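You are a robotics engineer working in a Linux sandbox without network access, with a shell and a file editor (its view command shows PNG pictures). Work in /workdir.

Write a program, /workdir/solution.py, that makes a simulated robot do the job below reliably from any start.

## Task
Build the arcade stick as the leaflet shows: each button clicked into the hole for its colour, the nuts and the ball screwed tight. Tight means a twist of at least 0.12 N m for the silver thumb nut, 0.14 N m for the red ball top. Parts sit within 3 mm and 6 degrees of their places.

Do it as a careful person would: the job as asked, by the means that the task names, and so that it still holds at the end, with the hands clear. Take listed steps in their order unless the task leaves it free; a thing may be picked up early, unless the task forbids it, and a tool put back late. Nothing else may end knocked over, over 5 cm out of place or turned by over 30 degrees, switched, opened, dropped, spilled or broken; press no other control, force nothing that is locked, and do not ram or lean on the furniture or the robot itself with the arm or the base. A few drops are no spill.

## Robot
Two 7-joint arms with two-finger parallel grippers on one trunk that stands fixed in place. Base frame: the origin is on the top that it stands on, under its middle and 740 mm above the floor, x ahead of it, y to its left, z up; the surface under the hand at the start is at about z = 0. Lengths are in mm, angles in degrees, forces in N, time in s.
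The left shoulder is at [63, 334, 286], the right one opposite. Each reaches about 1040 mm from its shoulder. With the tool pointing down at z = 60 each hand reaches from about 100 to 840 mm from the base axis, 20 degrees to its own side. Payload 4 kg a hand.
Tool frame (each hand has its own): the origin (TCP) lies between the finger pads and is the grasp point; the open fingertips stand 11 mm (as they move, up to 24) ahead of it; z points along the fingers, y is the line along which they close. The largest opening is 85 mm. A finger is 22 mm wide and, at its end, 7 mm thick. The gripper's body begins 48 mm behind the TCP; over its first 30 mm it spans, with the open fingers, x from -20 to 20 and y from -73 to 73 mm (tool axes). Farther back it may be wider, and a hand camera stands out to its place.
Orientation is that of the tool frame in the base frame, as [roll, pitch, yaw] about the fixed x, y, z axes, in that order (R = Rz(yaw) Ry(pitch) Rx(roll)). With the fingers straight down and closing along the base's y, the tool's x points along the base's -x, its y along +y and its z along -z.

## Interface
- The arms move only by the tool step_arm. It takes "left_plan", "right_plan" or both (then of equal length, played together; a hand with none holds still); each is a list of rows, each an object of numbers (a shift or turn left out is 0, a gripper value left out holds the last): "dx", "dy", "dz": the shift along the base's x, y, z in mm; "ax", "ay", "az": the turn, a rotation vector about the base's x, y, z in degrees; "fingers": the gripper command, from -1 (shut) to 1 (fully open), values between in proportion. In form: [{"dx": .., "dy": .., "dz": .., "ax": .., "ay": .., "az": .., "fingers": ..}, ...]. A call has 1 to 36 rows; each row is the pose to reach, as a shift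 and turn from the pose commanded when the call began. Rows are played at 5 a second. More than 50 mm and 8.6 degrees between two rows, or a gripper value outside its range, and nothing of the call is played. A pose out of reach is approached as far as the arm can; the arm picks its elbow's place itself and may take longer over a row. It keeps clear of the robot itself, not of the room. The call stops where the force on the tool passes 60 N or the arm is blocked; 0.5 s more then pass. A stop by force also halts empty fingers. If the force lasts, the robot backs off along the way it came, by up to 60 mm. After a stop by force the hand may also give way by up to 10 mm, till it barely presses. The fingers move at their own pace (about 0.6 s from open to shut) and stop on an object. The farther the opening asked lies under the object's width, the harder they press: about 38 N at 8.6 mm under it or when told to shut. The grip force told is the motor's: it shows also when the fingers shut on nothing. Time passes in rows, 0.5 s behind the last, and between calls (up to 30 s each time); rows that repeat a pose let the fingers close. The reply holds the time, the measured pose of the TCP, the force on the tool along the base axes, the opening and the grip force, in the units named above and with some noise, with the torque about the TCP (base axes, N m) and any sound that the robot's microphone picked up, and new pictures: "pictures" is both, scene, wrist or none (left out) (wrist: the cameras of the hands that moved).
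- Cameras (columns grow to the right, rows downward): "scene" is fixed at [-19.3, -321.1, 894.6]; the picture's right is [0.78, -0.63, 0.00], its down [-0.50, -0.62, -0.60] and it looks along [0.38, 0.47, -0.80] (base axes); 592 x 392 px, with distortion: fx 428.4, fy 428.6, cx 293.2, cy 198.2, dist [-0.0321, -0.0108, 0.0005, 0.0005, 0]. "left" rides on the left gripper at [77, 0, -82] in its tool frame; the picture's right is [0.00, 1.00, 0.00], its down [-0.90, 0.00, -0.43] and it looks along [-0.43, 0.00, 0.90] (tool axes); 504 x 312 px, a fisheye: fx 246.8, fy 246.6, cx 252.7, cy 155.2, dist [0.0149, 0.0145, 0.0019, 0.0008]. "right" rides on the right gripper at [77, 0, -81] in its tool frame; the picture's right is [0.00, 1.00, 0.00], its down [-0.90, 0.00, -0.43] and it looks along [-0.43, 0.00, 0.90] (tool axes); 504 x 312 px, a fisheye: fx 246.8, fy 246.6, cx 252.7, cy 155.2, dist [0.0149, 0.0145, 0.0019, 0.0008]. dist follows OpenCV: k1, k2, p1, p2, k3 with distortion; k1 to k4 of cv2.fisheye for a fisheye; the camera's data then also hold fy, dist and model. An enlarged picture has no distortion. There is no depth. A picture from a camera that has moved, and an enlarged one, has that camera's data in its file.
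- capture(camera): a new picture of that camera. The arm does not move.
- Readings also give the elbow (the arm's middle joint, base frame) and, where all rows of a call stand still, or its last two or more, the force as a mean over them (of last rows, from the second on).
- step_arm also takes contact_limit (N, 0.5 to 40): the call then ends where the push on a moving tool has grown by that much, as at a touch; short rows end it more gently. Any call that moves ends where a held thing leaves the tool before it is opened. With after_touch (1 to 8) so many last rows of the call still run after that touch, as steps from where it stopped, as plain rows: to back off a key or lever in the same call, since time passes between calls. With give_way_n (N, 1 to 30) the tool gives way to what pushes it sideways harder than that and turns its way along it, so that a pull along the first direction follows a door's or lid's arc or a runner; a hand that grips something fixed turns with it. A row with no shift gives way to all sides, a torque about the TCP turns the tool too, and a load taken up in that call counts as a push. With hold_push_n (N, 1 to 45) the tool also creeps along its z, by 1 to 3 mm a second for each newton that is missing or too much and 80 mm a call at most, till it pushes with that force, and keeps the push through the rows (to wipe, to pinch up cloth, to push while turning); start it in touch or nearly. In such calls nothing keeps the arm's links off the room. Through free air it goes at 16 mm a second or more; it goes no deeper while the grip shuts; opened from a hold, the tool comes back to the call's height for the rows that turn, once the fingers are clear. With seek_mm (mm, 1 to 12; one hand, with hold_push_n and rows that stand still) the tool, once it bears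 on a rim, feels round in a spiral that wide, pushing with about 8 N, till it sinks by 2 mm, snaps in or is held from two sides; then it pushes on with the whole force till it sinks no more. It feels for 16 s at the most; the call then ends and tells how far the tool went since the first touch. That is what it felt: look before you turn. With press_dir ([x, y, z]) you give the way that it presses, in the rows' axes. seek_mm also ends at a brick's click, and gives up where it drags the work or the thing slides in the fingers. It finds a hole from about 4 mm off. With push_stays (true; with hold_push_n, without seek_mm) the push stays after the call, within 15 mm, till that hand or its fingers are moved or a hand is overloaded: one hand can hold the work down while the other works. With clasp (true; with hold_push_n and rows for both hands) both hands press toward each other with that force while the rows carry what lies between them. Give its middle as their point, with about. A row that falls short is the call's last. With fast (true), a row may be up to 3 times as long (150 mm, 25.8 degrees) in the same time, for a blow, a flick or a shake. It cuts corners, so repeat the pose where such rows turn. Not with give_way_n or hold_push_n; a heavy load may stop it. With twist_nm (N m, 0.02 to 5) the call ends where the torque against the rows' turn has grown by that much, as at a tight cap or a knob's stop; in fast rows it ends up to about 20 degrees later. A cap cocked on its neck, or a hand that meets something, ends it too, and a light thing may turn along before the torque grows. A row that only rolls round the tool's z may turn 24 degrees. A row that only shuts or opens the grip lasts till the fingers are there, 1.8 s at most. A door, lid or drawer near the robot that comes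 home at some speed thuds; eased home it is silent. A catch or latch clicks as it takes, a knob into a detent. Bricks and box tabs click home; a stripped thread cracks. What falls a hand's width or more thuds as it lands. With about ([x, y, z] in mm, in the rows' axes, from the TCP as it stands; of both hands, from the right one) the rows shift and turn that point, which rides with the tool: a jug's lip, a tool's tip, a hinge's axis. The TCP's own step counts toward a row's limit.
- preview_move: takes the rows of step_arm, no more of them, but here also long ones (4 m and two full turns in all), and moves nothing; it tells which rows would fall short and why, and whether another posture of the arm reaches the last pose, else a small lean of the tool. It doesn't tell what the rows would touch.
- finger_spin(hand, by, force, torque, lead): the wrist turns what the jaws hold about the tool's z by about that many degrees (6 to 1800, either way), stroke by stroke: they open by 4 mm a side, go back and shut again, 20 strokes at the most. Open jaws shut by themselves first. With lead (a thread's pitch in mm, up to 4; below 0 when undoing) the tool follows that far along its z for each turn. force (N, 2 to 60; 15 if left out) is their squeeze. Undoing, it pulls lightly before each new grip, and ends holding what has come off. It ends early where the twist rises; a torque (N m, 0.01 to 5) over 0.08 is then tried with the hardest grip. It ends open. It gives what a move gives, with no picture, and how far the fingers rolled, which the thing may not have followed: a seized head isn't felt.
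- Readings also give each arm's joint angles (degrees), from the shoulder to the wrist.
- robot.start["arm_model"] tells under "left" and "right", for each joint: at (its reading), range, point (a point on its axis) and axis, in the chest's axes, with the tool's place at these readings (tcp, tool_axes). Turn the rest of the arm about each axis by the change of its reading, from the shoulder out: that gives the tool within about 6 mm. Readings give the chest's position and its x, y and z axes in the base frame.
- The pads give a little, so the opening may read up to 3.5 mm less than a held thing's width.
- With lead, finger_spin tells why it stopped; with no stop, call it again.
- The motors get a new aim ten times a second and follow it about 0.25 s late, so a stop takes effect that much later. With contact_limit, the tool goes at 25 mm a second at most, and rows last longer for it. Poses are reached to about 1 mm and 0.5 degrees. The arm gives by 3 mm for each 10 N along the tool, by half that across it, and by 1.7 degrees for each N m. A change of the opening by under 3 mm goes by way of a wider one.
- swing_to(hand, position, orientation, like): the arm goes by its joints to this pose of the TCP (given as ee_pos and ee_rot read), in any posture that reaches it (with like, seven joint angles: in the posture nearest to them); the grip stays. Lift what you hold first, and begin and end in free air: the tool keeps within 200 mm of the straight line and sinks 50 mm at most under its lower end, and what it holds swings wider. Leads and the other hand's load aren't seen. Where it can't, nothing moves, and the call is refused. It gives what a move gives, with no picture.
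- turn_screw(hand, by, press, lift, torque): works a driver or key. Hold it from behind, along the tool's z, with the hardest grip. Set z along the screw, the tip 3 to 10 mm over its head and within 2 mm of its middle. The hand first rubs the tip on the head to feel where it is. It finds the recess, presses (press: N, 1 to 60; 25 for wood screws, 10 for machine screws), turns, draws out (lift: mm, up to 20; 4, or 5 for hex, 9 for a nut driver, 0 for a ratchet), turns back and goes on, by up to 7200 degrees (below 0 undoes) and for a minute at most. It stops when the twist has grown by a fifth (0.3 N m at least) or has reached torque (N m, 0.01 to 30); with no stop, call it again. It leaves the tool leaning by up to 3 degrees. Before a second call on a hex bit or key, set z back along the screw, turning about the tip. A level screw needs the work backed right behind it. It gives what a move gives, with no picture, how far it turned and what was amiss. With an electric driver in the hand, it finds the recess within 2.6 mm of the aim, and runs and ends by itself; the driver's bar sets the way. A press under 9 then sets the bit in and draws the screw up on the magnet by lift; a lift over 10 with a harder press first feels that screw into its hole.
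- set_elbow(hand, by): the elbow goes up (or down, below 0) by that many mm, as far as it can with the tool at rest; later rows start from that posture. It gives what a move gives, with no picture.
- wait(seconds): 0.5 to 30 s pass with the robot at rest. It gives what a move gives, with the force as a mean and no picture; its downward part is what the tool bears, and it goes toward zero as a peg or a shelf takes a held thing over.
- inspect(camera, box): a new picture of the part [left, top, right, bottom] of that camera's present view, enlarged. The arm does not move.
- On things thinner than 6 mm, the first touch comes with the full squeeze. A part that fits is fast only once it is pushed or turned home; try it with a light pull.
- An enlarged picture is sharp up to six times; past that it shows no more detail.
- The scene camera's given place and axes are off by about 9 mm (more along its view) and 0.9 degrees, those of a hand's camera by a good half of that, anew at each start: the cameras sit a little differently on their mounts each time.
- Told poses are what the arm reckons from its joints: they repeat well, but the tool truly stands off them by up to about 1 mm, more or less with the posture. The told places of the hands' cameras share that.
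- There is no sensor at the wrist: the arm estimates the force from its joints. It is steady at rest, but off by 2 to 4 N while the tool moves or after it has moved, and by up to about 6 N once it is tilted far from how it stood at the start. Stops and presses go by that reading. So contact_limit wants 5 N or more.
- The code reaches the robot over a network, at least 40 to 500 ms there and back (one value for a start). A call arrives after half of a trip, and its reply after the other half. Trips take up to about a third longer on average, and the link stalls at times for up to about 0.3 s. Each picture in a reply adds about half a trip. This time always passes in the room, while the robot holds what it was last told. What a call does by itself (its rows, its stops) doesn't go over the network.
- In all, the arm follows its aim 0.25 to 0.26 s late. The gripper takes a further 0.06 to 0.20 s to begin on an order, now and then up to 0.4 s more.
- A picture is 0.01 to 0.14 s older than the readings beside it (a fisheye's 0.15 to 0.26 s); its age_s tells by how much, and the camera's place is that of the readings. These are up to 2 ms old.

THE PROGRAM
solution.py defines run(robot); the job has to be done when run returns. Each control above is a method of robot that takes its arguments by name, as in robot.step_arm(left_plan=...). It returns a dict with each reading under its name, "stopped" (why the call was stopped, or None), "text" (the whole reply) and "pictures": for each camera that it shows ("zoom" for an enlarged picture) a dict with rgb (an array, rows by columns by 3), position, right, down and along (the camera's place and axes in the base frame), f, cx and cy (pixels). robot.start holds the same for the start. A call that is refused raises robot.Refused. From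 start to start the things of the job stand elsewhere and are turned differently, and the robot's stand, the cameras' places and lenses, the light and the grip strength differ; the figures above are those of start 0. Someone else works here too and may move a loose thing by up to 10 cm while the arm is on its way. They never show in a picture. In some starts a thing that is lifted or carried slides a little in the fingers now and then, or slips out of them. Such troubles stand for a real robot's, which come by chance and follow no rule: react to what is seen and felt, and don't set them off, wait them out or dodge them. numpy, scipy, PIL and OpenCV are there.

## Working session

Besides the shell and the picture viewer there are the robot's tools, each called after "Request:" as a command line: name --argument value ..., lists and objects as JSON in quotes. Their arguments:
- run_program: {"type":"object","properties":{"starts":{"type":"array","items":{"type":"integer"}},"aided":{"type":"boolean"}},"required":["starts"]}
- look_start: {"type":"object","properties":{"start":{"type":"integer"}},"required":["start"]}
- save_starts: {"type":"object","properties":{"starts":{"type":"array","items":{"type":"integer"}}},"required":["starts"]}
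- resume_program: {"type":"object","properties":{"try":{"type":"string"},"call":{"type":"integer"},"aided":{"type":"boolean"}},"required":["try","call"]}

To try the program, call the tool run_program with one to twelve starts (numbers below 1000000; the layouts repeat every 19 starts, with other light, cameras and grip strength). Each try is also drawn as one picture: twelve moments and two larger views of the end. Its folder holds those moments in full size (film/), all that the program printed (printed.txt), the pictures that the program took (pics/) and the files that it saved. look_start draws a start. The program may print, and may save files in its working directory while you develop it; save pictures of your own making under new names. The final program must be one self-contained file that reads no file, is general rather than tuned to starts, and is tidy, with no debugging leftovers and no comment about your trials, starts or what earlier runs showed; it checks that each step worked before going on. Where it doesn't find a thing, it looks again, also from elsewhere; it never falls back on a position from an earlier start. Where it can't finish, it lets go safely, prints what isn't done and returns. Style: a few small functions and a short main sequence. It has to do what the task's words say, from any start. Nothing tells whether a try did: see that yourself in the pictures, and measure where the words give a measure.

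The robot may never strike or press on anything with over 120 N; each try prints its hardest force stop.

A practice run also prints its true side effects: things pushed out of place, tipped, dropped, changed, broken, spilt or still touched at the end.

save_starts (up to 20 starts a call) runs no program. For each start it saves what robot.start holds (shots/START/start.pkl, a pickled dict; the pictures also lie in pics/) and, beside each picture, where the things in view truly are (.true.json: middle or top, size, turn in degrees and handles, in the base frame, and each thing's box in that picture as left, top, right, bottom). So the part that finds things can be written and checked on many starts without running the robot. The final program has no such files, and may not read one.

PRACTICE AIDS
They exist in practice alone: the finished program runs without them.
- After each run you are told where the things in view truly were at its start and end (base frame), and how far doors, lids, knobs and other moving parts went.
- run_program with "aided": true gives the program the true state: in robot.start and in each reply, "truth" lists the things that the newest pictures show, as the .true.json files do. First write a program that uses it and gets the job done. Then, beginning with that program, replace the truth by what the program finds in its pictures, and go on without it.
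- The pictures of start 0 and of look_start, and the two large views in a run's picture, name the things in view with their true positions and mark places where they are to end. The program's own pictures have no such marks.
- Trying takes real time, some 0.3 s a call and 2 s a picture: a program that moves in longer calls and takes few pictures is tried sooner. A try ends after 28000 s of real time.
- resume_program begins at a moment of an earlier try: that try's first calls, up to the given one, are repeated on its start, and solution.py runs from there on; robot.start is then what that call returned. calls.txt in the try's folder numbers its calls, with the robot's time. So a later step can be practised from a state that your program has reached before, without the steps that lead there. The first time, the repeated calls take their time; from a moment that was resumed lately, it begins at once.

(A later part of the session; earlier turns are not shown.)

```bash
cd /workdir; ls; ls dev; wc -l dev/s*.py; cat dev/s1_geometry.py dev/s2_view.py
```

```text
__pycache__
dev
dev_bak1
pics
runs
shots
solution.py
start0
tmp
base.py
base2.py
debug.py
e1.py
e2.py
e3.py
e4.py
e5.py
e6.py
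e7.py
e8.py
ed.py
fit0.py
lg.sh
lib.py
mk.sh
mont.py
nospin.py
old
s1_geometry.py
s2_view.py
s3_kit.py
s4_table.py
s5_hand.py
s6_bench.py
s7_panel.py
s8_parts.py
s9_main.py
vis0.py
  129 dev/s1_geometry.py
  171 dev/s2_view.py
  103 dev/s3_kit.py
   85 dev/s4_table.py
  204 dev/s5_hand.py
  140 dev/s6_bench.py
  159 dev/s7_panel.py
  192 dev/s8_parts.py
   57 dev/s9_main.py
 1240 total
"""Builds the arcade stick as its leaflet shows. Lengths are in mm, angles in degrees."""
from collections import namedtuple
from itertools import permutations, product
from types import SimpleNamespace

import cv2
import numpy as np
from scipy.ndimage import gaussian_filter1d
from scipy.optimize import least_squares
from scipy.spatial.transform import Rotation

UP = np.array([0.0, 0.0, 1.0])


class Setback(Exception):
    """A step went wrong, and may be tried again."""


class NoWay(Setback):
    """The arm has no way to a pose."""


class Unfinished(Exception):
    """The job cannot be carried on."""


# ---------------------------------------------------------------- geometry

def frame(shift=(0, 0, 0), turn=(0, 0, 0)):
    """The 4 x 4 pose with this shift and rotation vector."""
    pose = np.eye(4)
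    pose[:3, :3] = Rotation.from_rotvec(turn, degrees=True).as_matrix()
    pose[:3, 3] = shift
    return pose


def apply(pose, points):
    return np.asarray(points, float) @ pose[:3, :3].T + pose[:3, 3]


def turn_of(pose):
    return Rotation.from_matrix(pose[:3, :3]).as_rotvec(degrees=True)


def bearing(vector):
    return np.degrees(np.arctan2(vector[1], vector[0]))


def towards(angle):
    return np.array([np.cos(np.radians(angle)), np.sin(np.radians(angle)), 0.0])


def wrap(angle):
    return (angle + 180) % 360 - 180


def unit(vectors):
    return vectors / (np.linalg.norm(vectors, axis=-1, keepdims=True) + 1e-9)


def gap(a, b):
    """Distance in the plane of the table."""
    return float(np.hypot(a[0] - b[0], a[1] - b[1]))


def grid(reach, step):
    x, y = np.meshgrid(*[np.arange(-reach, reach + step / 2, step)] * 2)
    return np.c_[x.ravel(), y.ravel(), np.zeros(x.size)]


def tool_pose(point, heading, lean=0):
    """Fingers down, the hand camera looking towards the heading; a lean takes the wrist back."""
    return frame(point, (0, 0, heading)) @ frame(turn=(0, 180 - lean, 0))


def raised(pose, by):
    return frame(by * UP) @ pose


def heading_of(pose):
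    return bearing(pose[:3, 1]) - 90


# An outline has one row for each point: its place, its tangent (the outside lies to
# the right), and +1 or -1 where the outside is known to be the brighter or darker side.

def rim(centre, radius, contrast=0, count=32):
    angles = np.linspace(0, 2 * np.pi, count, endpoint=False)
    out = np.c_[np.cos(angles), np.sin(angles), np.zeros(count)]
    return np.c_[np.add(centre, radius * out), np.cross(UP, out), np.full(count, contrast)]


def flanks(eye, x, y, radius, low, high, contrast=0, count=6):
    """The two sides of an upright cylinder as seen from the eye."""
    axis = np.c_[np.full(count, x), np.full(count, y), np.linspace(low, high, count)]
    right = unit(np.cross([x - eye[0], y - eye[1], 0], UP))
    return np.vstack([np.c_[axis + side * radius * right, np.tile(side * UP, (count, 1)),
                            np.full(count, contrast)] for side in (1, -1)])


def moved(pose, outline):
    return np.c_[apply(pose, outline[:, :3]), outline[:, 3:6] @ pose[:3, :3].T, outline[:, 6]]


def turned_shape(stack, bore=0.0):
    """The shape of a stack of upright cylinders (radius, low, high): its outline as an eye sees it."""
    def shape(eye):
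        outline = np.vstack([rim((0, 0, z), radius) for radius, *ends in stack for z in ends]
                            + [flanks(eye, 0, 0, radius, low + 1, high - 1, 0, int(high - low) // 3)
                               for radius, low, high in stack])
        ray = eye - outline[:, :3]
        nearest = -(outline[:, :2] * ray[:, :2]).sum(1) / (ray[:, :2] ** 2).sum(1)
        seen = np.ones(len(outline), bool)
        for radius, low, high in stack:
            first, last = (np.maximum((z - outline[:, 2]) / ray[:, 2], 0) for z in (low, high))
            passes = outline[:, :2] + np.clip(nearest, first, last)[:, None] * ray[:, :2]
            seen &= (last == first) | (np.linalg.norm(passes, axis=1) > radius - 0.1)
        return np.vstack([outline[seen], rim((0, 0, stack[-1][2]), bore, -1, 16 if bore else 0)])
    return shape


def ball_shape(radius, height):
    def shape(eye):
        sight = eye - height * UP
        share = radius / np.linalg.norm(sight)
        facing = frame(height * UP, Rotation.align_vectors(sight, UP)[0].as_rotvec(degrees=True))
        return moved(facing, rim(share * radius * UP, radius * np.sqrt(1 - share ** 2), 0, 48))
    return shape


# ---------------------------------------------------------------- pictures

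class View:
    """An enlarged picture with the fingers and their load blanked out.

    The camera holds what is known of it: how it sits on its mount, and the colour it gives to white.
    """

    def __init__(self, picture, camera, blanks):
        self.camera, self.told = camera, frame(picture["position"])
        self.told[:3, :3] = Rotation.from_matrix(np.c_[picture["right"], picture["down"], picture["along"]]).as_matrix()
        self.focal, self.middle = picture["f"], np.array([picture["cx"], picture["cy"]])
        self.image = cv2.GaussianBlur(np.sqrt(picture["rgb"].astype(np.float32) / 255), (0, 0), 0.8)
        self.fields = {}
        for corners in blanks:
            pixels = np.clip(self.pixels(corners), -5000, 5000).astype(np.int32)
            cv2.fillConvexPoly(self.image, cv2.convexHull(pixels), (np.nan,) * 3)

    @property
    def pose(self):
        return self.told @ self.camera.mount

    @property
    def eye(self):
        return self.pose[:3, 3]

    def pixels(self, points):
        local = (points - self.eye) @ self.pose[:3, :3]
        return self.middle + self.focal * local[..., :2] / np.maximum(local[..., 2:], 1e-3)

    def tints(self):
        """At each pixel the logarithms of red over green and of green over blue; nought for white."""
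        smooth = cv2.GaussianBlur(self.image, (0, 0), 0.8) / self.camera.white
        return -2 * np.diff(np.log(smooth + 0.02), axis=2).astype(np.float32)

    def support(self, outline, shifts, grain):
        """How well the picture's edges follow the outline at each shift (up to 1); NaN out of sight."""
        distance = np.linalg.norm(outline[:, :3].mean(0) + shifts.mean(0) - self.eye)
        blur = max(1, round(grain * self.focal / distance))
        if blur not in self.fields:
            self.fields[blur] = edge_field(self.image, blur)
        points = shifts[:, None] + outline[:, :3]
        start = self.pixels(points)
        x, y = np.moveaxis(unit(self.pixels(points + outline[:, 3:6]) - start), 2, 0)
        fit = (sample(self.fields[blur], start) * np.dstack([y * y - x * x, -2 * x * y])).sum(2)
        seen = np.isfinite(fit).mean(1)
        return np.where(seen > 0.6, np.nan_to_num(fit).mean(1) / np.maximum(seen, 0.9), np.nan)

    def edges(self, outline, reach):
        """For each outline point: the best edge within reach, its normal, and whether it is clear."""
        start = self.pixels(outline[:, :3])
        along = unit(self.pixels(outline[:, :3] + 0.1 * outline[:, 3:6]) - start)
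        normal = np.c_[-along[:, 1], along[:, 0]]
        span = max(2.5, reach * self.focal / np.linalg.norm(outline[:, :3].mean(0) - self.eye))
        steps = np.arange(-int(2 * span) - 1, int(2 * span) + 2) / 2
        profile = sample(self.image, start[:, None] + steps[:, None] * normal[:, None])
        slope = gaussian_filter1d(profile, 1.0, axis=1, order=1, mode="nearest")
        contrast = outline[:, 6:]
        power = np.where(contrast != 0, contrast * slope.sum(2), np.abs(slope).sum(2))
        seen = np.isfinite(power).all(1)
        power = np.nan_to_num(power)
        best = (power * (1 - 0.5 * (steps / span) ** 2))[:, 1:-1].argmax(1) + 1
        before, peak, after = (power[np.arange(len(best)), best + i] for i in (-1, 0, 1))
        between = np.clip(0.5 * (before - after) / np.minimum(before - 2 * peak + after, -1e-9), -1, 1)
        found = start + (steps[best] + between / 2)[:, None] * normal
        return found, normal, seen & (peak > 0.012) & (np.abs(between) < 1), seen


def sample(image, pixels):
    pixels = pixels.astype(np.float32)
    return cv2.remap(image, pixels[..., 0], pixels[..., 1], cv2.INTER_LINEAR,
                     borderMode=cv2.BORDER_CONSTANT, borderValue=(np.nan,) * 4)


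def edge_field(image, blur):
    """At each pixel the edge's normal, at twice its angle: of length 1 where the edge is clear."""
    image = cv2.GaussianBlur(image, (0, 0), 0.6 * blur)
    dx, dy = (cv2.Sobel(image, cv2.CV_32F, i, 1 - i, scale=blur / 8) for i in (1, 0))
    field = np.dstack([(dx * dx - dy * dy).sum(2), (2 * dx * dy).sum(2)])
    return field / ((dx * dx + dy * dy).sum(2, keepdims=True) + 0.012 ** 2)


def outline_in(view, shape, pose):
    return shape(apply(np.linalg.inv(pose), view.eye))


FLAT, FREE = (0, 1, 5), (0, 1, 2, 3, 4, 5)


def align(views, shape, pose, free, reaches):
    """Fits a shape's pose to the pictures' edges along the free axes.

    Returns the pose and the share of the outline in sight that lies on edges.
    """
    for reach in reaches:
        start, matches, total = pose, [], 0
        for view in views:
            outline = outline_in(view, shape, pose)
            found, normal, clear, seen = view.edges(moved(pose, outline), reach)
            matches.append((view, outline[clear, :3], found[clear], normal[clear]))
            total += seen.sum()

        def update(change):
            step = np.zeros(6)
            step[list(free)] = change
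            return start @ frame(step[:3], step[3:])

        def misses(change):
            trial = update(change)
            return np.concatenate([((view.pixels(apply(trial, points)) - found) * normal).sum(1)
                                   for view, points, found, normal in matches] + [0.05 * change])

        change = least_squares(misses, np.zeros(len(free)), loss="cauchy", f_scale=max(1, reach)).x
        pose, error = update(change), np.abs(misses(change)[:-len(change)])
    near = max(1.2, 0.5 * views[0].focal / np.linalg.norm(pose[:3, 3] - views[0].eye))
    return pose, (error < near).sum() / max(total, 30)


def search_near(views, shape, pose, shifts, grain, yaws=(0,)):
    """The best of these shifts and turns of a shape's pose, and its support."""
    best = (pose, -1.0)
    for yaw in yaws:
        turned = pose @ frame(turn=(0, 0, yaw))
        scores = np.array([view.support(moved(turned, outline_in(view, shape, turned)), shifts, grain)
                           for view in views])
        score = np.nansum(scores, 0) / np.maximum(np.isfinite(scores).sum(0), 1)
        if score.max() > best[1]:
            best = (frame(shifts[score.argmax()]) @ turned, score.max())
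    return best


def search_plate(view, drawing, height):
    """Where the drawing of a flat thing (4 mm a pixel) best matches the picture, and how well."""
    def features(image):
        greenness = image[..., 1] - (image[..., 0] + image[..., 2]) / 2
        return cv2.GaussianBlur(np.dstack([image.mean(2), 4 * greenness]).astype(np.float32), (0, 0), 0.8)

    centre = view.eye + view.pose[:3, 2] * (view.eye[2] - height) / -view.pose[2, 2]
    u, v = np.meshgrid(*[np.arange(-480, 480, 4.0)] * 2)
    picture, pattern, best = features(view.image), features(drawing), (None, -1.0)
    for yaw in range(0, 360, 4):
        plane = frame(centre, (0, 0, yaw))
        flat = sample(picture, view.pixels(apply(plane, np.dstack([u, v, 0 * u]))))
        flat = np.where(np.isnan(flat), np.nanmean(picture, (0, 1)) + 0.01 * np.sin(u, dtype=np.float32)[..., None], flat)
        _, score, _, corner = cv2.minMaxLoc(cv2.matchTemplate(flat, pattern, cv2.TM_CCOEFF_NORMED))
        if score > best[1]:
            x, y = 4 * np.array(corner) + 2 * np.array(drawing.shape[1::-1]) - 482
            best = (plane @ frame((x, y, 0)), score)
    return best


def fit_mount(views, shape, pose):
    """Finds how a camera sits on its mount from its views of one flat thing. Returns as align does."""
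    camera, points = views[0].camera, shape(1000 * UP)[:, :3]
    guesses = [search_near([view], shape, pose, grid(26, 2), 2, range(-6, 7, 2))[0] for view in views]

    def update(change):
        camera.mount = frame(change[:3], change[3:6])
        return pose @ frame((*change[6:8], 0), change[8] * UP)

    def misses(change):
        places = apply(update(change), points)
        return np.concatenate([(view.pixels(places) - pixels).ravel()
                               for view, pixels in zip(views, seen)] + [change[:3], 6 * change[3:6]])

    for free in ((0, 1, 2, 5), FREE):
        seen = [view.pixels(apply(align([view], shape, guess, free, (2, 1, 1))[0], points))
                for view, guess in zip(views, guesses)]
        guesses = [update(least_squares(misses, np.zeros(9)).x)] * len(views)
    return align(views, shape, guesses[0], FLAT, (1, 1))
```

```bash
cd /workdir; cat dev/s3_kit.py dev/s4_table.py
```

```text
# ---------------------------------------------------------------- the kit
# Places are given in the frame of the panel's top face, with the lever towards -x.

LEVER = (-80, -8)
STUDS = [(x, y) for x in (-111, 111) for y in (-71, 71)]
HOLES = {"black": [(x, 62) for x in (-60, -20, 20, 60)],
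         "red": [(-20, 6), (-20, -35)], "yellow": [(20, 18), (20, -23)],
         "green": [(60, 18), (60, -23)], "blue": [(100, 12), (100, -29)]}
BORES = ([(*hole, 12 if colour == "black" else 15) for colour in HOLES for hole in HOLES[colour]]
         + [(*LEVER, 12)])
PANEL_ON_RAILS, PANEL_ON_CASE, PANEL_THICKNESS = 18.0, 52.0, 4.0


def sides(x, y, z, half_x, half_y, contrast):
    """The four straight sides of a level rectangle."""
    return [moved(frame((x, y, z), (0, 0, yaw)),
                  np.array([[t, -half, 0, 1, 0, 0, contrast] for t in np.linspace(10 - run, run - 10, 16)]))
            for yaw, run, half in ((0, half_x, half_y), (90, half_y, half_x),
                                   (180, half_x, half_y), (270, half_y, half_x))]


def panel_shape(eye, bores=BORES):
    """The rims of the holes on the eye's side, where their walls do not show."""
    rims = [rim((x, y, 0), radius - 0.1, 1) for x, y, radius in bores]
    return np.vstack([ring[np.cross(ring[:, 3:6], UP)[:, :2] @ unit(eye[:2] - bore[:2]) > -0.1]
                      for ring, bore in zip(rims, bores)])


def case_shape(eye):
    studs = [flanks(eye, x, y, 2.5, -0.5, 8.5, -1, 8) for x, y in STUDS]
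    return np.vstack(studs + [flanks(eye, *LEVER, 4.5, 7, 29), flanks(eye, *LEVER, 2.9, 35, 40)])


def case_outline(eye):
    rims = sides(0, 0, -PANEL_THICKNESS, 125, 85, 0)
    return np.vstack(rims + sides(40, -5, -43.7, 65, 42, 0) + sides(*LEVER, -13, 31, 31, 0))


def drawings():
    """Rough top views of the panel and the case on the table, for searching."""
    x, y = np.meshgrid(np.arange(-132, 133, 4), np.arange(-92, 93, 4))
    plate = (abs(x) < 125) & (abs(y) < 85)
    panel, case = np.empty((2, *x.shape, 3), np.float32)
    panel[:], case[:] = (0.55, 0.5, 0.45), (0.7, 0.6, 0.52)
    panel[plate], case[plate] = 0.9, 0.42
    panel[(abs(x + 3) < 94) & (abs(y + 70) < 3)] = (0.85, 0.55, 0.55)
    for hole_x, hole_y, radius in BORES:
        panel[np.hypot(x - hole_x, y - hole_y) < radius] = 0.45
    case[(abs(x - 36) < 59) & (abs(y + 4) < 38)] = (0.42, 0.68, 0.52)
    case[(abs(x - LEVER[0]) < 30) & (abs(y - LEVER[1]) < 30)] = 0.62
    return panel, case


Kind = namedtuple("Kind", [
    "name", "shape", "colour", "seats",
    "ring",     # radius and height of its clearest edge
    "par",      # the support that its shape has in a fair picture
    "feet",     # heights at which its foot may stand: on the table or on the holder
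    "height",
    "width",    # where it is gripped
    "tips",     # height of the fingertips over its foot
    "entry",    # height of its foot over the panel where it first meets its seat,
    "rest",     # where it comes to rest,
    "home",     # and where it is to end
    "thread"])  # its pitch and the torque to tighten it with (N m), or None
Part = namedtuple("Part", "kind point")


def button(colour):
    bore, seen_as, par = (12, "grey", 0.68) if colour == "black" else (15, colour, 0.83)
    shape = turned_shape([(bore - 4, 0, 8), (bore - 0.3, 13, 24), (bore + 1.5, 24, 26.7), (bore - 2.5, 28, 33.2)])
    return Kind(f"{colour} button", shape, seen_as, HOLES[colour], ring=(bore + 1.5, 26.7), par=par, feet=(0,),
                height=34, width=2 * bore - 5, tips=28.7, entry=0, rest=-24, home=-24, thread=None)


NUT = Kind("thumb nut", turned_shape([(9.8, 0, 13)], 2.75), "grey", STUDS, ring=(9.8, 13), par=0.86, feet=(0,),
           height=13, width=19.6, tips=2, entry=11.5, rest=4.5, home=0, thread=(0.8, 0.22))
BUTTONS = [button(colour) for colour in HOLES]
SLEEVE = Kind("sleeve", turned_shape([(7, 0, 42)], 5), "grey", [LEVER], ring=(6, 42), par=0.78, feet=(0, 6),
              height=42, width=14, tips=30, entry=42, rest=-12, home=-12, thread=None)
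DISC = Kind("dust disc", turned_shape([(19, 0, 2)], 7.5), "grey", [LEVER], ring=(19, 2), par=0.76, feet=(0, 14),
            height=2, width=38, tips=-2.5, entry=42, rest=2.5, home=0, thread=None)
BALL = Kind("ball top", ball_shape(17.5, 15.5), "red", [LEVER], ring=(18, 15.5), par=0.9, feet=(0, 6),
            height=33, width=35, tips=5.5, entry=42, rest=38, home=32, thread=(1.0, 0.26))
KINDS = [NUT, *BUTTONS, SLEEVE, DISC, BALL]


def fitted_shape(kind):
    """The shape of what shows of a part above the panel, in the frame of its seat."""
    def shape(eye):
        outline = moved(frame(kind.home * UP), kind.shape(eye - kind.home * UP))
        return outline[outline[:, 2] > -0.1]
    return shape


def top_shape(fitted):
    """The shape of the panel with these parts in it."""
    buttons = [part for part in fitted if part.kind in BUTTONS]
    bores = [bore for bore in BORES if all(gap(bore, part.point) > 1 for part in buttons)]
    return lambda eye: np.vstack([panel_shape(eye, bores)] + [
        moved(frame(point), fitted_shape(kind)(eye - point)) for kind, point in buttons])


# ---------------------------------------------------------------- finding parts

CELL, TALL = 1.5, 1000.0
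CELLS = np.stack(np.meshgrid(np.arange(-160, 800, CELL), np.arange(-460, 640, CELL), [0.0]), -1)[:, :, 0]
TINTS = {"grey": (0, 0), "wood": (0.3, 0.3), "red": (0.9, 0.05), "yellow": (0.2, 1.1),
         "green": (-0.9, 0.55), "blue": (-0.6, -0.55)}


def white_of(views):
    """The colour of the brightest things in the views that are not overexposed."""
    colours = np.vstack([view.image.reshape(-1, 3)[::7] for view in views])
    colours = colours[colours.max(1) < 0.98]
    return np.median(colours[colours.min(1) > np.percentile(colours.min(1), 90)], 0)


def colour_of(views, tints, kind, point):
    """The colour of the top of a part at this place. Glare pales it, so a true colour counts treble."""
    radius, height = kind.ring
    spots = np.array([rim(point + height * UP, share * radius)[:, :3] for share in (0.55, 0.8)])
    seen = np.reshape([sample(tint, view.pixels(spots)) for view, tint in zip(views, tints)], (-1, 1, 2))
    nearest = np.linalg.norm(seen[np.isfinite(seen[:, 0, 0])] - list(TINTS.values()), axis=2).argmin(1)
    return list(TINTS)[np.argmax(np.bincount(nearest, minlength=len(TINTS)) * [1, 1, 3, 3, 3, 3])]


def ring_fit(view, radius, height):
    """How well a level ring fits the picture over each cell, give or take a cell."""
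    span = int(radius / CELL) + 2
    x, y = np.meshgrid(*[CELL * np.arange(-span, span + 1)] * 2)
    weight = np.exp(-((np.hypot(x, y) - radius) / CELL) ** 2)
    field = np.nan_to_num(edge_field(sample(view.image, view.pixels(CELLS + height * UP)), 1))
    fit = sum(cv2.filter2D(field[..., i], -1, weight * wave(2 * np.arctan2(y, x)))
              for i, wave in enumerate((np.cos, np.sin)))
    return cv2.dilate(fit / weight.sum(), np.ones((3, 3)))


def rings(views, radius, height):
    """The cells over which at least two views show this ring."""
    fits = np.sort([ring_fit(view, radius, height) for view in views], 0)
    fit = cv2.GaussianBlur(fits[-2:].mean(0), (0, 0), 1)
    return CELLS[(fit == cv2.dilate(fit, np.ones((7, 7)))) & (fit > 0.45)]


def likeness(views, kind, point):
    """How well the better half of the views of a place agree with the kind's shape; about 1 if they do."""
    pose = frame(point)
    scores = np.array([view.support(moved(pose, outline_in(view, kind.shape, pose)), grid(2, 1), 1) for view in views])
    scores = scores[np.isfinite(scores).all(1)]
    if len(scores) < 2:
        return 0.0
    better = scores[np.argsort(-scores.max(1))[:max(2, (len(scores) + 1) // 2)]]
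    return (0.7 * better.max(1).mean() + 0.3 * better.mean(0).max()) / kind.par


def spot_parts(views, kinds):
    """Everything in the views that looks like a part of these kinds, the likeliest first."""
    tints, places, found = [view.tints() for view in views], {}, []
    for kind in kinds:
        for foot in kind.feet:
            ring = kind.ring[0], kind.ring[1] + foot
            if ring not in places:
                places[ring] = rings(views, *ring)
            found += [(likeness(views, kind, point), Part(kind, point)) for point in places[ring] + foot * UP
                      if colour_of(views, tints, kind, point) == kind.colour]
    return [part for score, part in sorted(found, key=lambda pair: -pair[0]) if score > 0.78]


def pinpoint(view, kind, point):
    """The exact place of a part that a close view shows near this point, or None."""
    pose, support = search_near([view], kind.shape, frame(point), grid(8, 1), 0.8)
    point = align([view], kind.shape, pose, (0, 1), (2, 1, 0.7))[0][:3, 3]
    alike = support > 0.8 * kind.par and colour_of([view], [view.tints()], kind, point) == kind.colour
    return point if alike else None


def relief_of(view):
    """For each cell the lowest height at which the view shows bare wood behind it, so free air."""
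    warm, yellow = np.moveaxis(view.tints(), 2, 0)
    wood = (warm > 0.12) & (0.4 * warm < yellow) & (yellow < 1.6 * warm)
    wood = cv2.morphologyEx(wood.astype(np.float32), cv2.MORPH_OPEN, np.ones((7, 7)))
    relief = np.full(CELLS.shape[:2], TALL, np.float32)
    for height in (300, 250, 200, 160, 130, 100, 80, 60, 45, 30, 15, 0):
        relief[sample(wood, view.pixels(CELLS + height * UP)) > 0.9] = height
    return relief
```

```bash
cd /workdir; cat dev/s5_hand.py dev/s6_bench.py
```

```text
# ---------------------------------------------------------------- arms

SIDE = {"left": 1, "right": -1}
OPEN = 85.0
UPPER_ARM, FOREARM, WRIST = 420.8, 314.4, 309.5
CRUISE = 170.0          # a height of the TCP at which anything held clears the work
CAMERA_IN_TOOL = frame((76.8, 0, -82.1), (0, -25.5, 0)) @ frame(turn=(0, 0, 90))


def tip_reach(opening):
    """How far the fingertips stand ahead of the TCP; the fingers swing on parallel links."""
    return np.sqrt(57.0 ** 2 - (opening / 2 - 5.5) ** 2) - 33.0


def finger_corners(opening):
    """The corners of each finger in the tool's frame."""
    profile = [(12, 0, 0), (12, 9, 0), (12, 0, 38), (18, 36, 55)]
    return [[(x, side * (opening / 2 + out), tip_reach(opening) + 1 - up) for half, out, up in profile
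             for x in (-half, half)] for side in (1, -1)]


def hull(opening):
    """Points on the outside of the fingers, the gripper's body, its camera and the wrist."""
    profile = [(0, 0), (7, 0), (15, 10), (24, 25), (32, 40), (38, 55)]
    fingers = [(x, side * min(opening / 2 + out, 73), tip_reach(opening) - up)
               for out, up in profile for x in (-11, 0, 11) for side in (1, -1)]
    body = [(x, y, -80) for x in (-30, 0, 30) for y in (-70, -45, 0, 45, 70)]
    camera = [(x, y, -66) for x in (55, 78, 100) for y in (-25, 0, 25)]
    return np.vstack([fingers, body, camera] + [rim((0, 0, z), 48, count=12)[:, :3] for z in (-130, -250)])


def plumb(pose):
    """Where the TCP would be if the tool hung straight down from the wrist of this pose."""
    return apply(pose, -WRIST * UP) - WRIST * UP


def euler(axes, angles):
    return Rotation.from_euler(axes, angles, degrees=True)


def row(shift=(0, 0, 0), turn=(0, 0, 0)):
    return dict(zip(("dx", "dy", "dz", "ax", "ay", "az"), map(float, (*shift, *turn))))


class Hand:
    """One arm with its gripper and camera. Both hands share one dict of readings."""

    def __init__(self, robot, name, readings):
        self.robot, self.name, self.readings = robot, name, readings
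        self.shoulder = np.add(robot.start["chest position"], [*robot.start["arm_model"][name]["point"][0][:2], 0])
        self.lens = robot.start["pictures"][name]
        self.camera = SimpleNamespace(mount=np.eye(4), white=np.ones(3, np.float32))
        self.aim = self.pose
        self.load = np.empty((0, 3))      # the corners of what it holds, in the tool's frame
        self.grasp = None                 # how it holds a loose part
        self.parked = False

    def call(self, control, **arguments):
        reply = getattr(self.robot, control)(**arguments)
        self.readings.update(reply)
        self.aim = self.pose
        return reply

    def read(self, what):
        return self.readings[f"{self.name}_{what}"]

    @property
    def pose(self):
        pose = frame(self.read("ee_pos"))
        pose[:3, :3] = euler("xyz", self.read("ee_rot")).as_matrix()
        return pose

    @property
    def point(self):
        return self.pose[:3, 3]

    @property
    def opening(self):
        return self.read("gripper_width")

    def ceiling(self, point):
        """The greatest height of the TCP over this place, fingers down."""
        return np.sqrt(max(731 ** 2 - gap(point, self.shoulder) ** 2, 0)) - 24

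    def reaches(self, point):
        """Whether the TCP gets to this point from above, without the elbow leaning out backwards."""
        nearest = max(np.sqrt(max(246 ** 2 - (point[2] + 24) ** 2, 0)), 165 + 0.4 * point[2])
        return gap(point, self.shoulder) > nearest and self.ceiling(point) > max(point[2], 135)

    def attains(self, pose):
        """Whether the hand gets down to this pose, with the wrist clear of its stops all the way."""
        low, high = self.wrist(pose), self.wrist(self.over(pose))
        return self.reaches(plumb(pose)) and max(abs(low), abs(high), abs(high - low)) < 165

    def posture(self, pose):
        """The seven angles of the arm at a pose: elbow up, and drawn in from the side, where a wall may stand."""
        wrist, side = apply(pose, -WRIST * UP) - self.shoulder, SIDE[self.name]
        azimuth = bearing(wrist) - side * np.clip(side * bearing(wrist) + 5, 0, 30)
        ahead = wrist @ towards(azimuth)
        cosine = (wrist @ wrist + UPPER_ARM ** 2 - FOREARM ** 2) / (2 * UPPER_ARM * np.hypot(ahead, wrist[2]))
        pitch = np.degrees(np.arctan2(ahead, wrist[2]) - np.arccos(min(cosine, 1)))
        forearm = euler("ZY", (azimuth, pitch)).inv().apply(wrist) - UPPER_ARM * UP
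        elbow = bearing(forearm), np.degrees(np.arccos(unit(forearm)[2]))
        rest = (euler("ZY", (azimuth, pitch)) * euler("ZY", elbow)).inv() * Rotation.from_matrix(pose[:3, :3] * (-1, -1, 1))
        return np.r_[azimuth, pitch, elbow, rest.as_euler("ZYZ", degrees=True)]

    def wrist(self, pose):
        """The last joint's angle at a pose, anticlockwise from above."""
        return -self.posture(pose)[6]

    def stance(self, point, wrist):
        return tool_pose(point, wrist - self.wrist(tool_pose(point, 0)))

    def over(self, pose):
        """The pose for travelling, straight over this one."""
        return raised(pose, min(CRUISE - pose[2, 3], self.ceiling(plumb(pose)) - plumb(pose)[2]))

    def sweep(self, start, goal, points):
        """Where points of the tool pass in a swing."""
        angles = np.linspace(self.posture(start), self.posture(goal), 20)
        upper_arm = euler("ZYZ", angles[:, :3])
        forearm = upper_arm * euler("YZ", angles[:, 3:5])
        tool = forearm * euler("YZ", angles[:, 5:] + (0, 180))
        wrist = self.shoulder + upper_arm.apply(UPPER_ARM * UP) + forearm.apply(FOREARM * UP)
        return wrist[:, None] + (points + WRIST * UP) @ tool.inv().as_matrix()

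    def swing(self, goal):
        """Goes to a pose by the joints, so that the elbow's place is known."""
        side = SIDE[self.name]
        like = self.posture(goal) * (-side, 1, side, 1, side, 1, side)
        angles = Rotation.from_matrix(goal[:3, :3]).as_euler("xyz", degrees=True)
        try:
            stopped = self.call("swing_to", hand=self.name, position=goal[:3, 3].tolist(), orientation=angles.tolist(),
                                like=like.tolist())["stopped"]
        except self.robot.Refused as refusal:
            raise NoWay(f"no way for the {self.name} arm: {refusal}") from None
        if stopped:
            raise Setback(stopped)

    def play(self, rows, **options):
        """Plays rows and keeps track of the commanded pose, which is steadier than the readings."""
        last = [rows[-1].get(key, 0) for key in ("dx", "dy", "dz", "ax", "ay", "az")]
        aim = frame(self.aim[:3, 3] + last[:3], last[3:]) @ frame(turn=turn_of(self.aim))
        reply = self.call("step_arm", **{f"{self.name}_plan": rows}, **options)
        lag = np.linalg.inv(aim) @ self.pose
        if not reply["stopped"] and np.linalg.norm(lag[:3, 3]) < 2 and np.linalg.norm(turn_of(lag)) < 1:
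            self.aim = aim @ frame(0.3 * lag[:3, 3], 0.3 * turn_of(lag))
        return reply

    def way_to(self, goal):
        return goal[:3, 3] - self.aim[:3, 3], turn_of(goal @ np.linalg.inv(self.aim))

    def can_move(self, goal):
        preview = self.robot.preview_move(**{f"{self.name}_plan": [row(*self.way_to(goal))]})
        return "would fall short" not in preview["text"]

    def move(self, goal, step=30.0, opening=None, **options):
        """Goes to a nearby pose along a straight line; returns whether the way was free."""
        shift, turn = self.way_to(goal)
        count = min(int(max(np.linalg.norm(shift) / step, np.linalg.norm(turn) / 4)) + 1, 36)
        rows = [row(share * shift, share * turn) for share in np.arange(1, count + 1) / count]
        if opening is not None:
            rows[0]["fingers"] = 2 * opening / OPEN - 1
        return not self.play(rows, **options)["stopped"]

    def descend(self, goal, step=5.0, opening=None):
        """Goes down where nothing should be in the way, ready to stop at a touch."""
        if not self.move(goal, step, opening, contact_limit=10):
            raise Setback(f"the {self.name} hand met something on its way down")

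    def rise(self, opening=None):
        """Goes straight up to the height for travelling, gently at first."""
        if self.point[2] < self.over(self.aim)[2, 3] - 15:
            self.move(raised(self.aim, 15), step=6)
            self.move(self.over(self.aim))
        if opening:
            self.grip(opening)

    def press(self, force, **options):
        return self.play([row()] * 3, hold_push_n=force, press_dir=[0, 0, -1], **options)

    def grip(self, opening):
        self.play([{"fingers": 2 * opening / OPEN - 1}])

    def release(self, opening):
        self.grip(opening)
        self.load, self.grasp = np.empty((0, 3)), None

    def look(self, point, radius, at_load=False):
        """An enlarged picture of everything within the radius of a point."""
        x, y, z = apply(np.linalg.inv(self.pose @ CAMERA_IN_TOOL), point)
        middle = self.lens["f"] * np.arctan2(np.hypot(x, y), z) * unit(np.array([x, y]))
        return self.enlarge(middle, self.lens["f"] * np.arctan2(radius, np.linalg.norm([x, y, z])), at_load)

    def enlarge(self, middle, half, at_load=False):
        size = np.array(self.lens["rgb"].shape[1::-1])
        halves = np.minimum(max(half, 30), size / 2)
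        middle = np.clip(np.add(middle, (self.lens["cx"], self.lens["cy"])), halves, size - halves)
        box = [int(round(edge)) for edge in (*(middle - halves), *(middle + halves))]
        blanks = finger_corners(self.opening) + ([self.load] if len(self.load) and not at_load else [])
        picture = self.robot.inspect(camera=self.name, box=box)["pictures"]["zoom"]
        return View(picture, self.camera, [apply(self.pose, corners) for corners in blanks])


# ---------------------------------------------------------------- the work place

def plate_corners(margin=0):
    return [(x * (125 + margin), y * (85 + margin), 0) for x, y in ((1, 1), (-1, 1), (-1, -1), (1, -1))]


def cells_of(points):
    return np.round((np.asarray(points)[..., :2] - CELLS[0, 0, :2]) / CELL).astype(np.int32)


def paint(heights, corners, height):
    cv2.fillConvexPoly(heights, cells_of(corners), float(height))


def circle(centre, radius):
    return rim(centre, radius)[:, :3]


class Bench:
    """Both hands, and all that is known of the things on the table."""

    def __init__(self, robot):
        readings = dict(robot.start)
        self.hands = [Hand(robot, name, readings) for name in SIDE]
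        self.relief = None                  # for each cell, a height above which the air is free
        self.case = self.panel = None       # the pose of the panel's top: when seated, and now
        self.loose, self.fitted = [], []    # parts on the table; parts in the panel, in its frame
        self.last_seen = None               # where to search for a part that has gone astray
        self.done = []

    def seats(self, kind):
        """The seats that still wait for a part of this kind."""
        return [np.array([*seat, 0.0]) for seat in kind.seats
                if not any(part.kind is kind and gap(part.point, seat) < 1 for part in self.fitted)]

    def take_relief(self, views, panel):
        """Learns where there is free air from views that show the panel at this pose."""
        self.relief = np.min([relief_of(view) for view in views], 0)
        paint(self.relief, apply(self.case, plate_corners(15)), 0)
        paint(self.relief, apply(panel, plate_corners(15)), PANEL_ON_RAILS - PANEL_THICKNESS)

    def take_stock(self, views):
        """Adds what the views show of the parts that are still missed."""
        def missed(kind):
            return len(self.seats(kind)) > sum(part.kind is kind for part in self.loose)

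        for part in spot_parts(views, list(filter(missed, KINDS))):
            on_case = (np.abs(apply(np.linalg.inv(self.case), part.point)[:2]) < (130, 90)).all()
            if missed(part.kind) and not on_case and all(gap(part.point, other.point) > 26 for other in self.loose):
                self.loose.append(part)
        for kind, point in self.loose:
            paint(self.relief, circle(point, kind.ring[0] + 14), 0)

    def forget(self, part):
        self.loose = [other for other in self.loose if other is not part]

    def solids(self):
        """The outline and the height of each known thing."""
        top = self.case[2, 3]
        solids = [(apply(pose, plate_corners()), pose[2, 3]) for pose in (self.case, self.panel)]
        solids += [(circle(apply(self.case, (*LEVER, 0)), 7), top + 42), (circle((0, 0, 0), 35), TALL)]
        solids += [(circle(apply(self.case, (*stud, 0)), 3), top + 12) for stud in STUDS]
        solids += [(circle(hand.shoulder, 70), TALL) for hand in self.hands]
        solids += [(circle(point, kind.ring[0]), point[2] + kind.height) for kind, point in self.loose]
        return solids + [(circle(apply(self.case, point), kind.width / 2), top + kind.home + kind.height)
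                         for kind, point in self.fitted]

    def clash(self):
        """A measure of how far points reach into things. Known things weigh more than the rough relief."""
        known = np.zeros_like(self.relief)
        for corners, height in sorted(self.solids(), key=lambda solid: solid[1]):
            paint(known, corners, height)
        other = cv2.morphologyEx(self.relief, cv2.MORPH_CLOSE, np.ones((7, 7)))
        margin = cv2.getStructuringElement(cv2.MORPH_ELLIPSE, (5, 5))
        maps = [cv2.GaussianBlur(cv2.dilate(heights, margin), (0, 0), blur) for heights, blur in ((known, 1.5), (other, 4))]

        def measure(points):
            columns, rows = np.clip(cells_of(points), 0, np.array(known.shape[::-1]) - 1).reshape(-1, 2).T
            depths = [np.clip(heights[rows, columns] - points[..., 2].ravel(), 0, 15).sum() for heights in maps]
            return 4 * depths[0] + depths[1]
        return measure

    def route(self, hand, goal):
        """The poses to swing through to a goal: a point between is added if the direct way is not clear."""
        if self.relief is None:
            return [goal]
        clash, points, start = self.clash(), np.vstack([hull(hand.opening), hand.load]), hand.pose

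        def cost(way):
            return sum(clash(hand.sweep(a, b, points)) + 0.3 * np.linalg.norm(a[:3, 3] - b[:3, 3]) + 50
                       + abs(hand.wrist(a) - hand.wrist(b)) for a, b in zip([start] + way, way))

        ways = [[goal]]
        if clash(hand.sweep(start, goal, points)) > 50:
            between = np.vstack([grid(240, 60) + (360, 100 * SIDE[hand.name], height) for height in (CRUISE, 260)])
            ways += [[hand.stance(point, wrist), goal] for point in filter(hand.reaches, between)
                     for wrist in (hand.wrist(start), hand.wrist(goal))]
        return min(ways, key=cost)

    def travel(self, hand, goal):
        self.call_up(hand)
        for pose in self.route(hand, goal):
            hand.swing(pose)

    def stand_ready(self, hand):
        """Takes a hand high over its own half of the table."""
        ready = hand.stance(np.array([360.0, 200 * SIDE[hand.name], 380]), np.clip(hand.wrist(hand.pose), -165, 165))
        if np.linalg.norm(ready[:3, 3] - hand.point) > 20:
            for pose in [ready] if hand.parked else self.route(hand, ready):
                hand.swing(pose)
        hand.parked = False

    def call_up(self, hand):
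        """Gives the table over to this hand: the other arm goes up out of the way."""
        for other in self.hands:
            if other is not hand and not other.parked:
                self.stand_ready(other)
                azimuth = -8 * SIDE[other.name]
                perch = frame(other.shoulder + 420 * towards(azimuth) + 435 * UP, azimuth * UP)
                other.swing(perch @ frame(turn=(0, -45, 0)) @ tool_pose((0, 0, 0), other.wrist(other.pose) + 180))
                other.parked = True
        if hand.parked:
            self.stand_ready(hand)

    def view_from(self, hand, station, wrist, target, radius):
        """A view of a target from the free pose nearest to a station."""
        clash, points = self.clash(), np.vstack([hull(hand.opening), hand.load])
        points_near = sorted(filter(hand.reaches, grid(250, 25) + station), key=lambda point: gap(point, station))
        poses = [hand.stance(point, wrist) for point in points_near[:80]]
        if not poses:
            raise Setback(f"the {hand.name} hand cannot get a view")
        self.travel(hand, min(poses, key=lambda pose: clash(apply(pose, points)) + gap(pose[:3, 3], station)))
        return hand.look(target, radius)

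    def views_round(self, hand, target, stations, radius):
        """Views of a target from over it; each station is a way ahead of it, a height and a turn of the wrist."""
        order = -1 if hand.wrist(hand.pose) > (stations[0][2] + stations[-1][2]) / 2 else 1
        return [self.view_from(hand, target + (ahead, 0, height), wrist, target, radius)
                for ahead, height, wrist in stations[::order]]
```

```bash
cd /workdir; cat dev/s7_panel.py
```

```text
# ---------------------------------------------------------------- the case and the panel

SURVEY = {"right": [(480, -20, -90), (270, -20, -90), (250, -130, 180), (330, -170, 90), (520, -170, 90)],
          "left": [(250, 130, 180), (270, 60, 90), (480, 60, 90), (470, 300, 90), (260, 300, 90)]}


def survey(bench, attempt):
    """Looks over the whole table with each hand in turn, from other places at each attempt."""
    views = []
    for hand in sorted(bench.hands[::-1], key=lambda hand: hand.parked):
        bench.call_up(hand)
        bench.stand_ready(hand)
        for x, y, heading in SURVEY[hand.name]:
            hand.swing(tool_pose((x + 25 * (attempt % 3), y, 370), heading + 10 * (attempt % 2)))
            views.append(hand.enlarge((0, -25), 130))
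        hand.camera.white = white_of(views[-len(SURVEY[hand.name]):])
    return views


def find_plates(bench, views):
    """Finds roughly where the panel and the case lie."""
    found = [max((search_plate(view, drawing, height) for view in views), key=lambda match: match[1])
             for drawing, height in zip(drawings(), (PANEL_ON_RAILS, 20))]
    if min(score for _, score in found) < 0.6:
        raise Setback("the panel or the case is not to be seen")
    bench.panel, bench.case = found[0][0], raised(found[1][0], PANEL_ON_CASE - 20)


def calibrate(bench, hand):
    """Finds how the hand's camera sits on its mount, and exactly where the panel is."""
    stations = [(-60, 200, -105), (60, 140, -35), (-50, 200, 35), (60, 150, 105)]
    panel, quality = fit_mount(bench.views_round(hand, bench.panel[:3, 3], stations, 130), panel_shape, bench.panel)
    if quality < 0.8 or np.linalg.norm(turn_of(hand.camera.mount)) > 3:
        hand.camera.mount = np.eye(4)
        raise Setback("the panel does not look as it should")
    bench.panel = panel


def measure_case(bench, hand):
    """Finds exactly where the case is. The rough search may have had it half a turn round its board."""
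    views = bench.views_round(hand, apply(bench.case, (20, 0, 0)), [(0, 200, -70), (0, 180, 30)], 160)
    guesses = bench.case, bench.case @ frame((80, -10, 0), 180 * UP)
    case = max((search_near(views, case_outline, guess, grid(24, 3), 3, range(-9, 10, 2)) for guess in guesses),
               key=lambda match: match[1])[0]
    case, outline_quality = align(views, case_outline, case, FLAT, (4, 3, 2, 1))
    case, stud_quality = align(views, case_shape, case, FLAT, (1.5, 1, 1))
    if min(outline_quality, stud_quality) < 0.45:
        raise Setback("the case does not look as it should")
    bench.case = case


def panel_grasp(bench, hand):
    """The best grasp through two wide holes clear of the rails, in the panel's frame, and the holes' distance."""
    clash, options = bench.clash(), []
    holes = [np.array([x, y, 0.0]) for x, y, radius in BORES if radius == 15 and x < 75]
    for (a, b), lean in product(permutations(holes, 2), (0, -8, 8)):
        span = gap(a, b)
        grasp = tool_pose((a + b) / 2 - 9 * UP, bearing(b - a) + 90, lean) @ frame(-tip_reach(span - 22) * UP)
        ends = bench.panel @ grasp, bench.case @ grasp
        if span < 90 and all(map(hand.attains, ends)):
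            cost = (gap(grasp[:3, 3], (0, 0)) + 0.3 * gap((grasp @ CAMERA_IN_TOOL)[:3, 3], (20, 0))
                    + max(55 - span, 0) + 3 * abs(lean) + 0.1 * abs(hand.wrist(ends[0]) - hand.wrist(ends[1]))
                    + sum(clash(apply(raised(end, 12), hull(span - 7))) for end in ends))
            options.append((cost, grasp, span))
    if not options:
        raise Unfinished("the panel is out of reach")
    return min(options, key=lambda option: option[0])[1:]


def panel_in_sight(hand, guess, free):
    """The pose of the panel right under the hand."""
    view = hand.look([*apply(hand.pose, (25, 0, 0))[:2], guess[2, 3]], 85, at_load=True)
    pose, quality = align([view], panel_shape, guess, free, (4, 3, 2, 1, 1))
    if quality < 0.6:
        raise Setback("the panel is not where it was")
    return pose


def pick_panel(bench, hand):
    """Lifts the panel. Returns its pose in the tool's frame and the opening that lets go of it."""
    grasp, span = panel_grasp(bench, hand)
    bench.travel(hand, hand.over(bench.panel @ grasp))
    hand.descend(raised(bench.panel @ grasp, 45), opening=span - 7)
    bench.panel = panel_in_sight(hand, bench.panel, FLAT)
    hand.descend(raised(bench.panel @ grasp, 12))
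    hand.descend(bench.panel @ grasp, step=4)
    hand.grip(0)
    if not 17 < span - hand.opening < 34:
        hand.release(span - 7)
        raise Setback("the fingers missed the panel's holes")
    held = np.linalg.inv(hand.pose) @ bench.panel
    hand.load = apply(held, np.vstack(sides(0, 0, -PANEL_THICKNESS, 130, 90, 0))[:, :3])
    hand.rise()
    return held, span - 7


def lies_on(panel, case):
    off = np.linalg.inv(case) @ panel
    return np.linalg.norm(off[:3, 3]) < 2.5 and np.linalg.norm(turn_of(off)) < 1.3


def seat_panel(bench, hand, held):
    """Lowers the held panel over the lever and the studs; returns whether it came to lie flat."""
    bench.travel(hand, hand.over(bench.case @ np.linalg.inv(held)))
    for aside in ((0, 0), (0.7, 0), (-0.7, 0), (0, 0.7), (0, -0.7)):
        for height in (24, 17):
            held = np.linalg.inv(hand.pose) @ panel_in_sight(hand, hand.pose @ held, FREE)
            goal = frame((*aside, 0)) @ bench.case @ np.linalg.inv(held)
            if hand.point[2] > goal[2, 3] + 60:
                hand.move(raised(goal, 55), step=20)
            hand.descend(raised(goal, height))
        hand.move(raised(goal, -3), step=2, contact_limit=10)
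        panel = panel_in_sight(hand, hand.pose @ held, FREE)
        if lies_on(panel, bench.case):
            return True
        held = np.linalg.inv(hand.pose) @ panel
        hand.move(raised(hand.aim, 22), step=5)
    return False


def mount_panel(bench, attempt):
    """Steps 1 and 2 of the leaflet. Takes stock of the loose parts on the way."""
    views = survey(bench, attempt)
    find_plates(bench, views)
    bench.take_relief(views, bench.panel)
    hand = min(bench.hands, key=lambda hand: gap(hand.shoulder, bench.panel[:3, 3]))
    calibrate(bench, hand)
    measure_case(bench, hand)
    held, opening = pick_panel(bench, hand)
    rails = bench.panel
    if not seat_panel(bench, hand, held):
        hand.rise()
        bench.travel(hand, hand.over(rails @ np.linalg.inv(held)))
        hand.move(raised(rails @ np.linalg.inv(held), -3), step=5, contact_limit=10)
        hand.release(opening)
        raise Setback("the panel does not go onto the studs")
    hand.release(opening)
    hand.rise(OPEN)
    bench.panel = bench.case
    check_panel(bench, hand)
    calibrate(bench, next(other for other in bench.hands if other is not hand))
    bench.take_relief(views, rails)
    bench.take_stock(views)


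def check_panel(bench, hand):
    """Measures the seated panel anew from where the hand is, and searches for it if it has been moved."""
    shape, view = top_shape(bench.fitted), hand.look(apply(bench.case, (10, 0, 0)), 130)
    pose, quality = align([view], shape, bench.case, FLAT, (3, 2, 1, 1))
    if quality < 0.6:
        views = bench.views_round(hand, bench.case[:3, 3], [(0, 250, -50), (0, 250, 50)], 230)
        pose = search_near(views, shape, bench.case, grid(111, 3), 3, range(-30, 31, 3))[0]
        pose, quality = align(views, shape, pose, FLAT, (4, 3, 2, 1, 1))
        if quality > 0.6:
            bench.case = bench.panel = pose
        raise Setback("the case is not where it was")
    bench.case = bench.panel = pose
```

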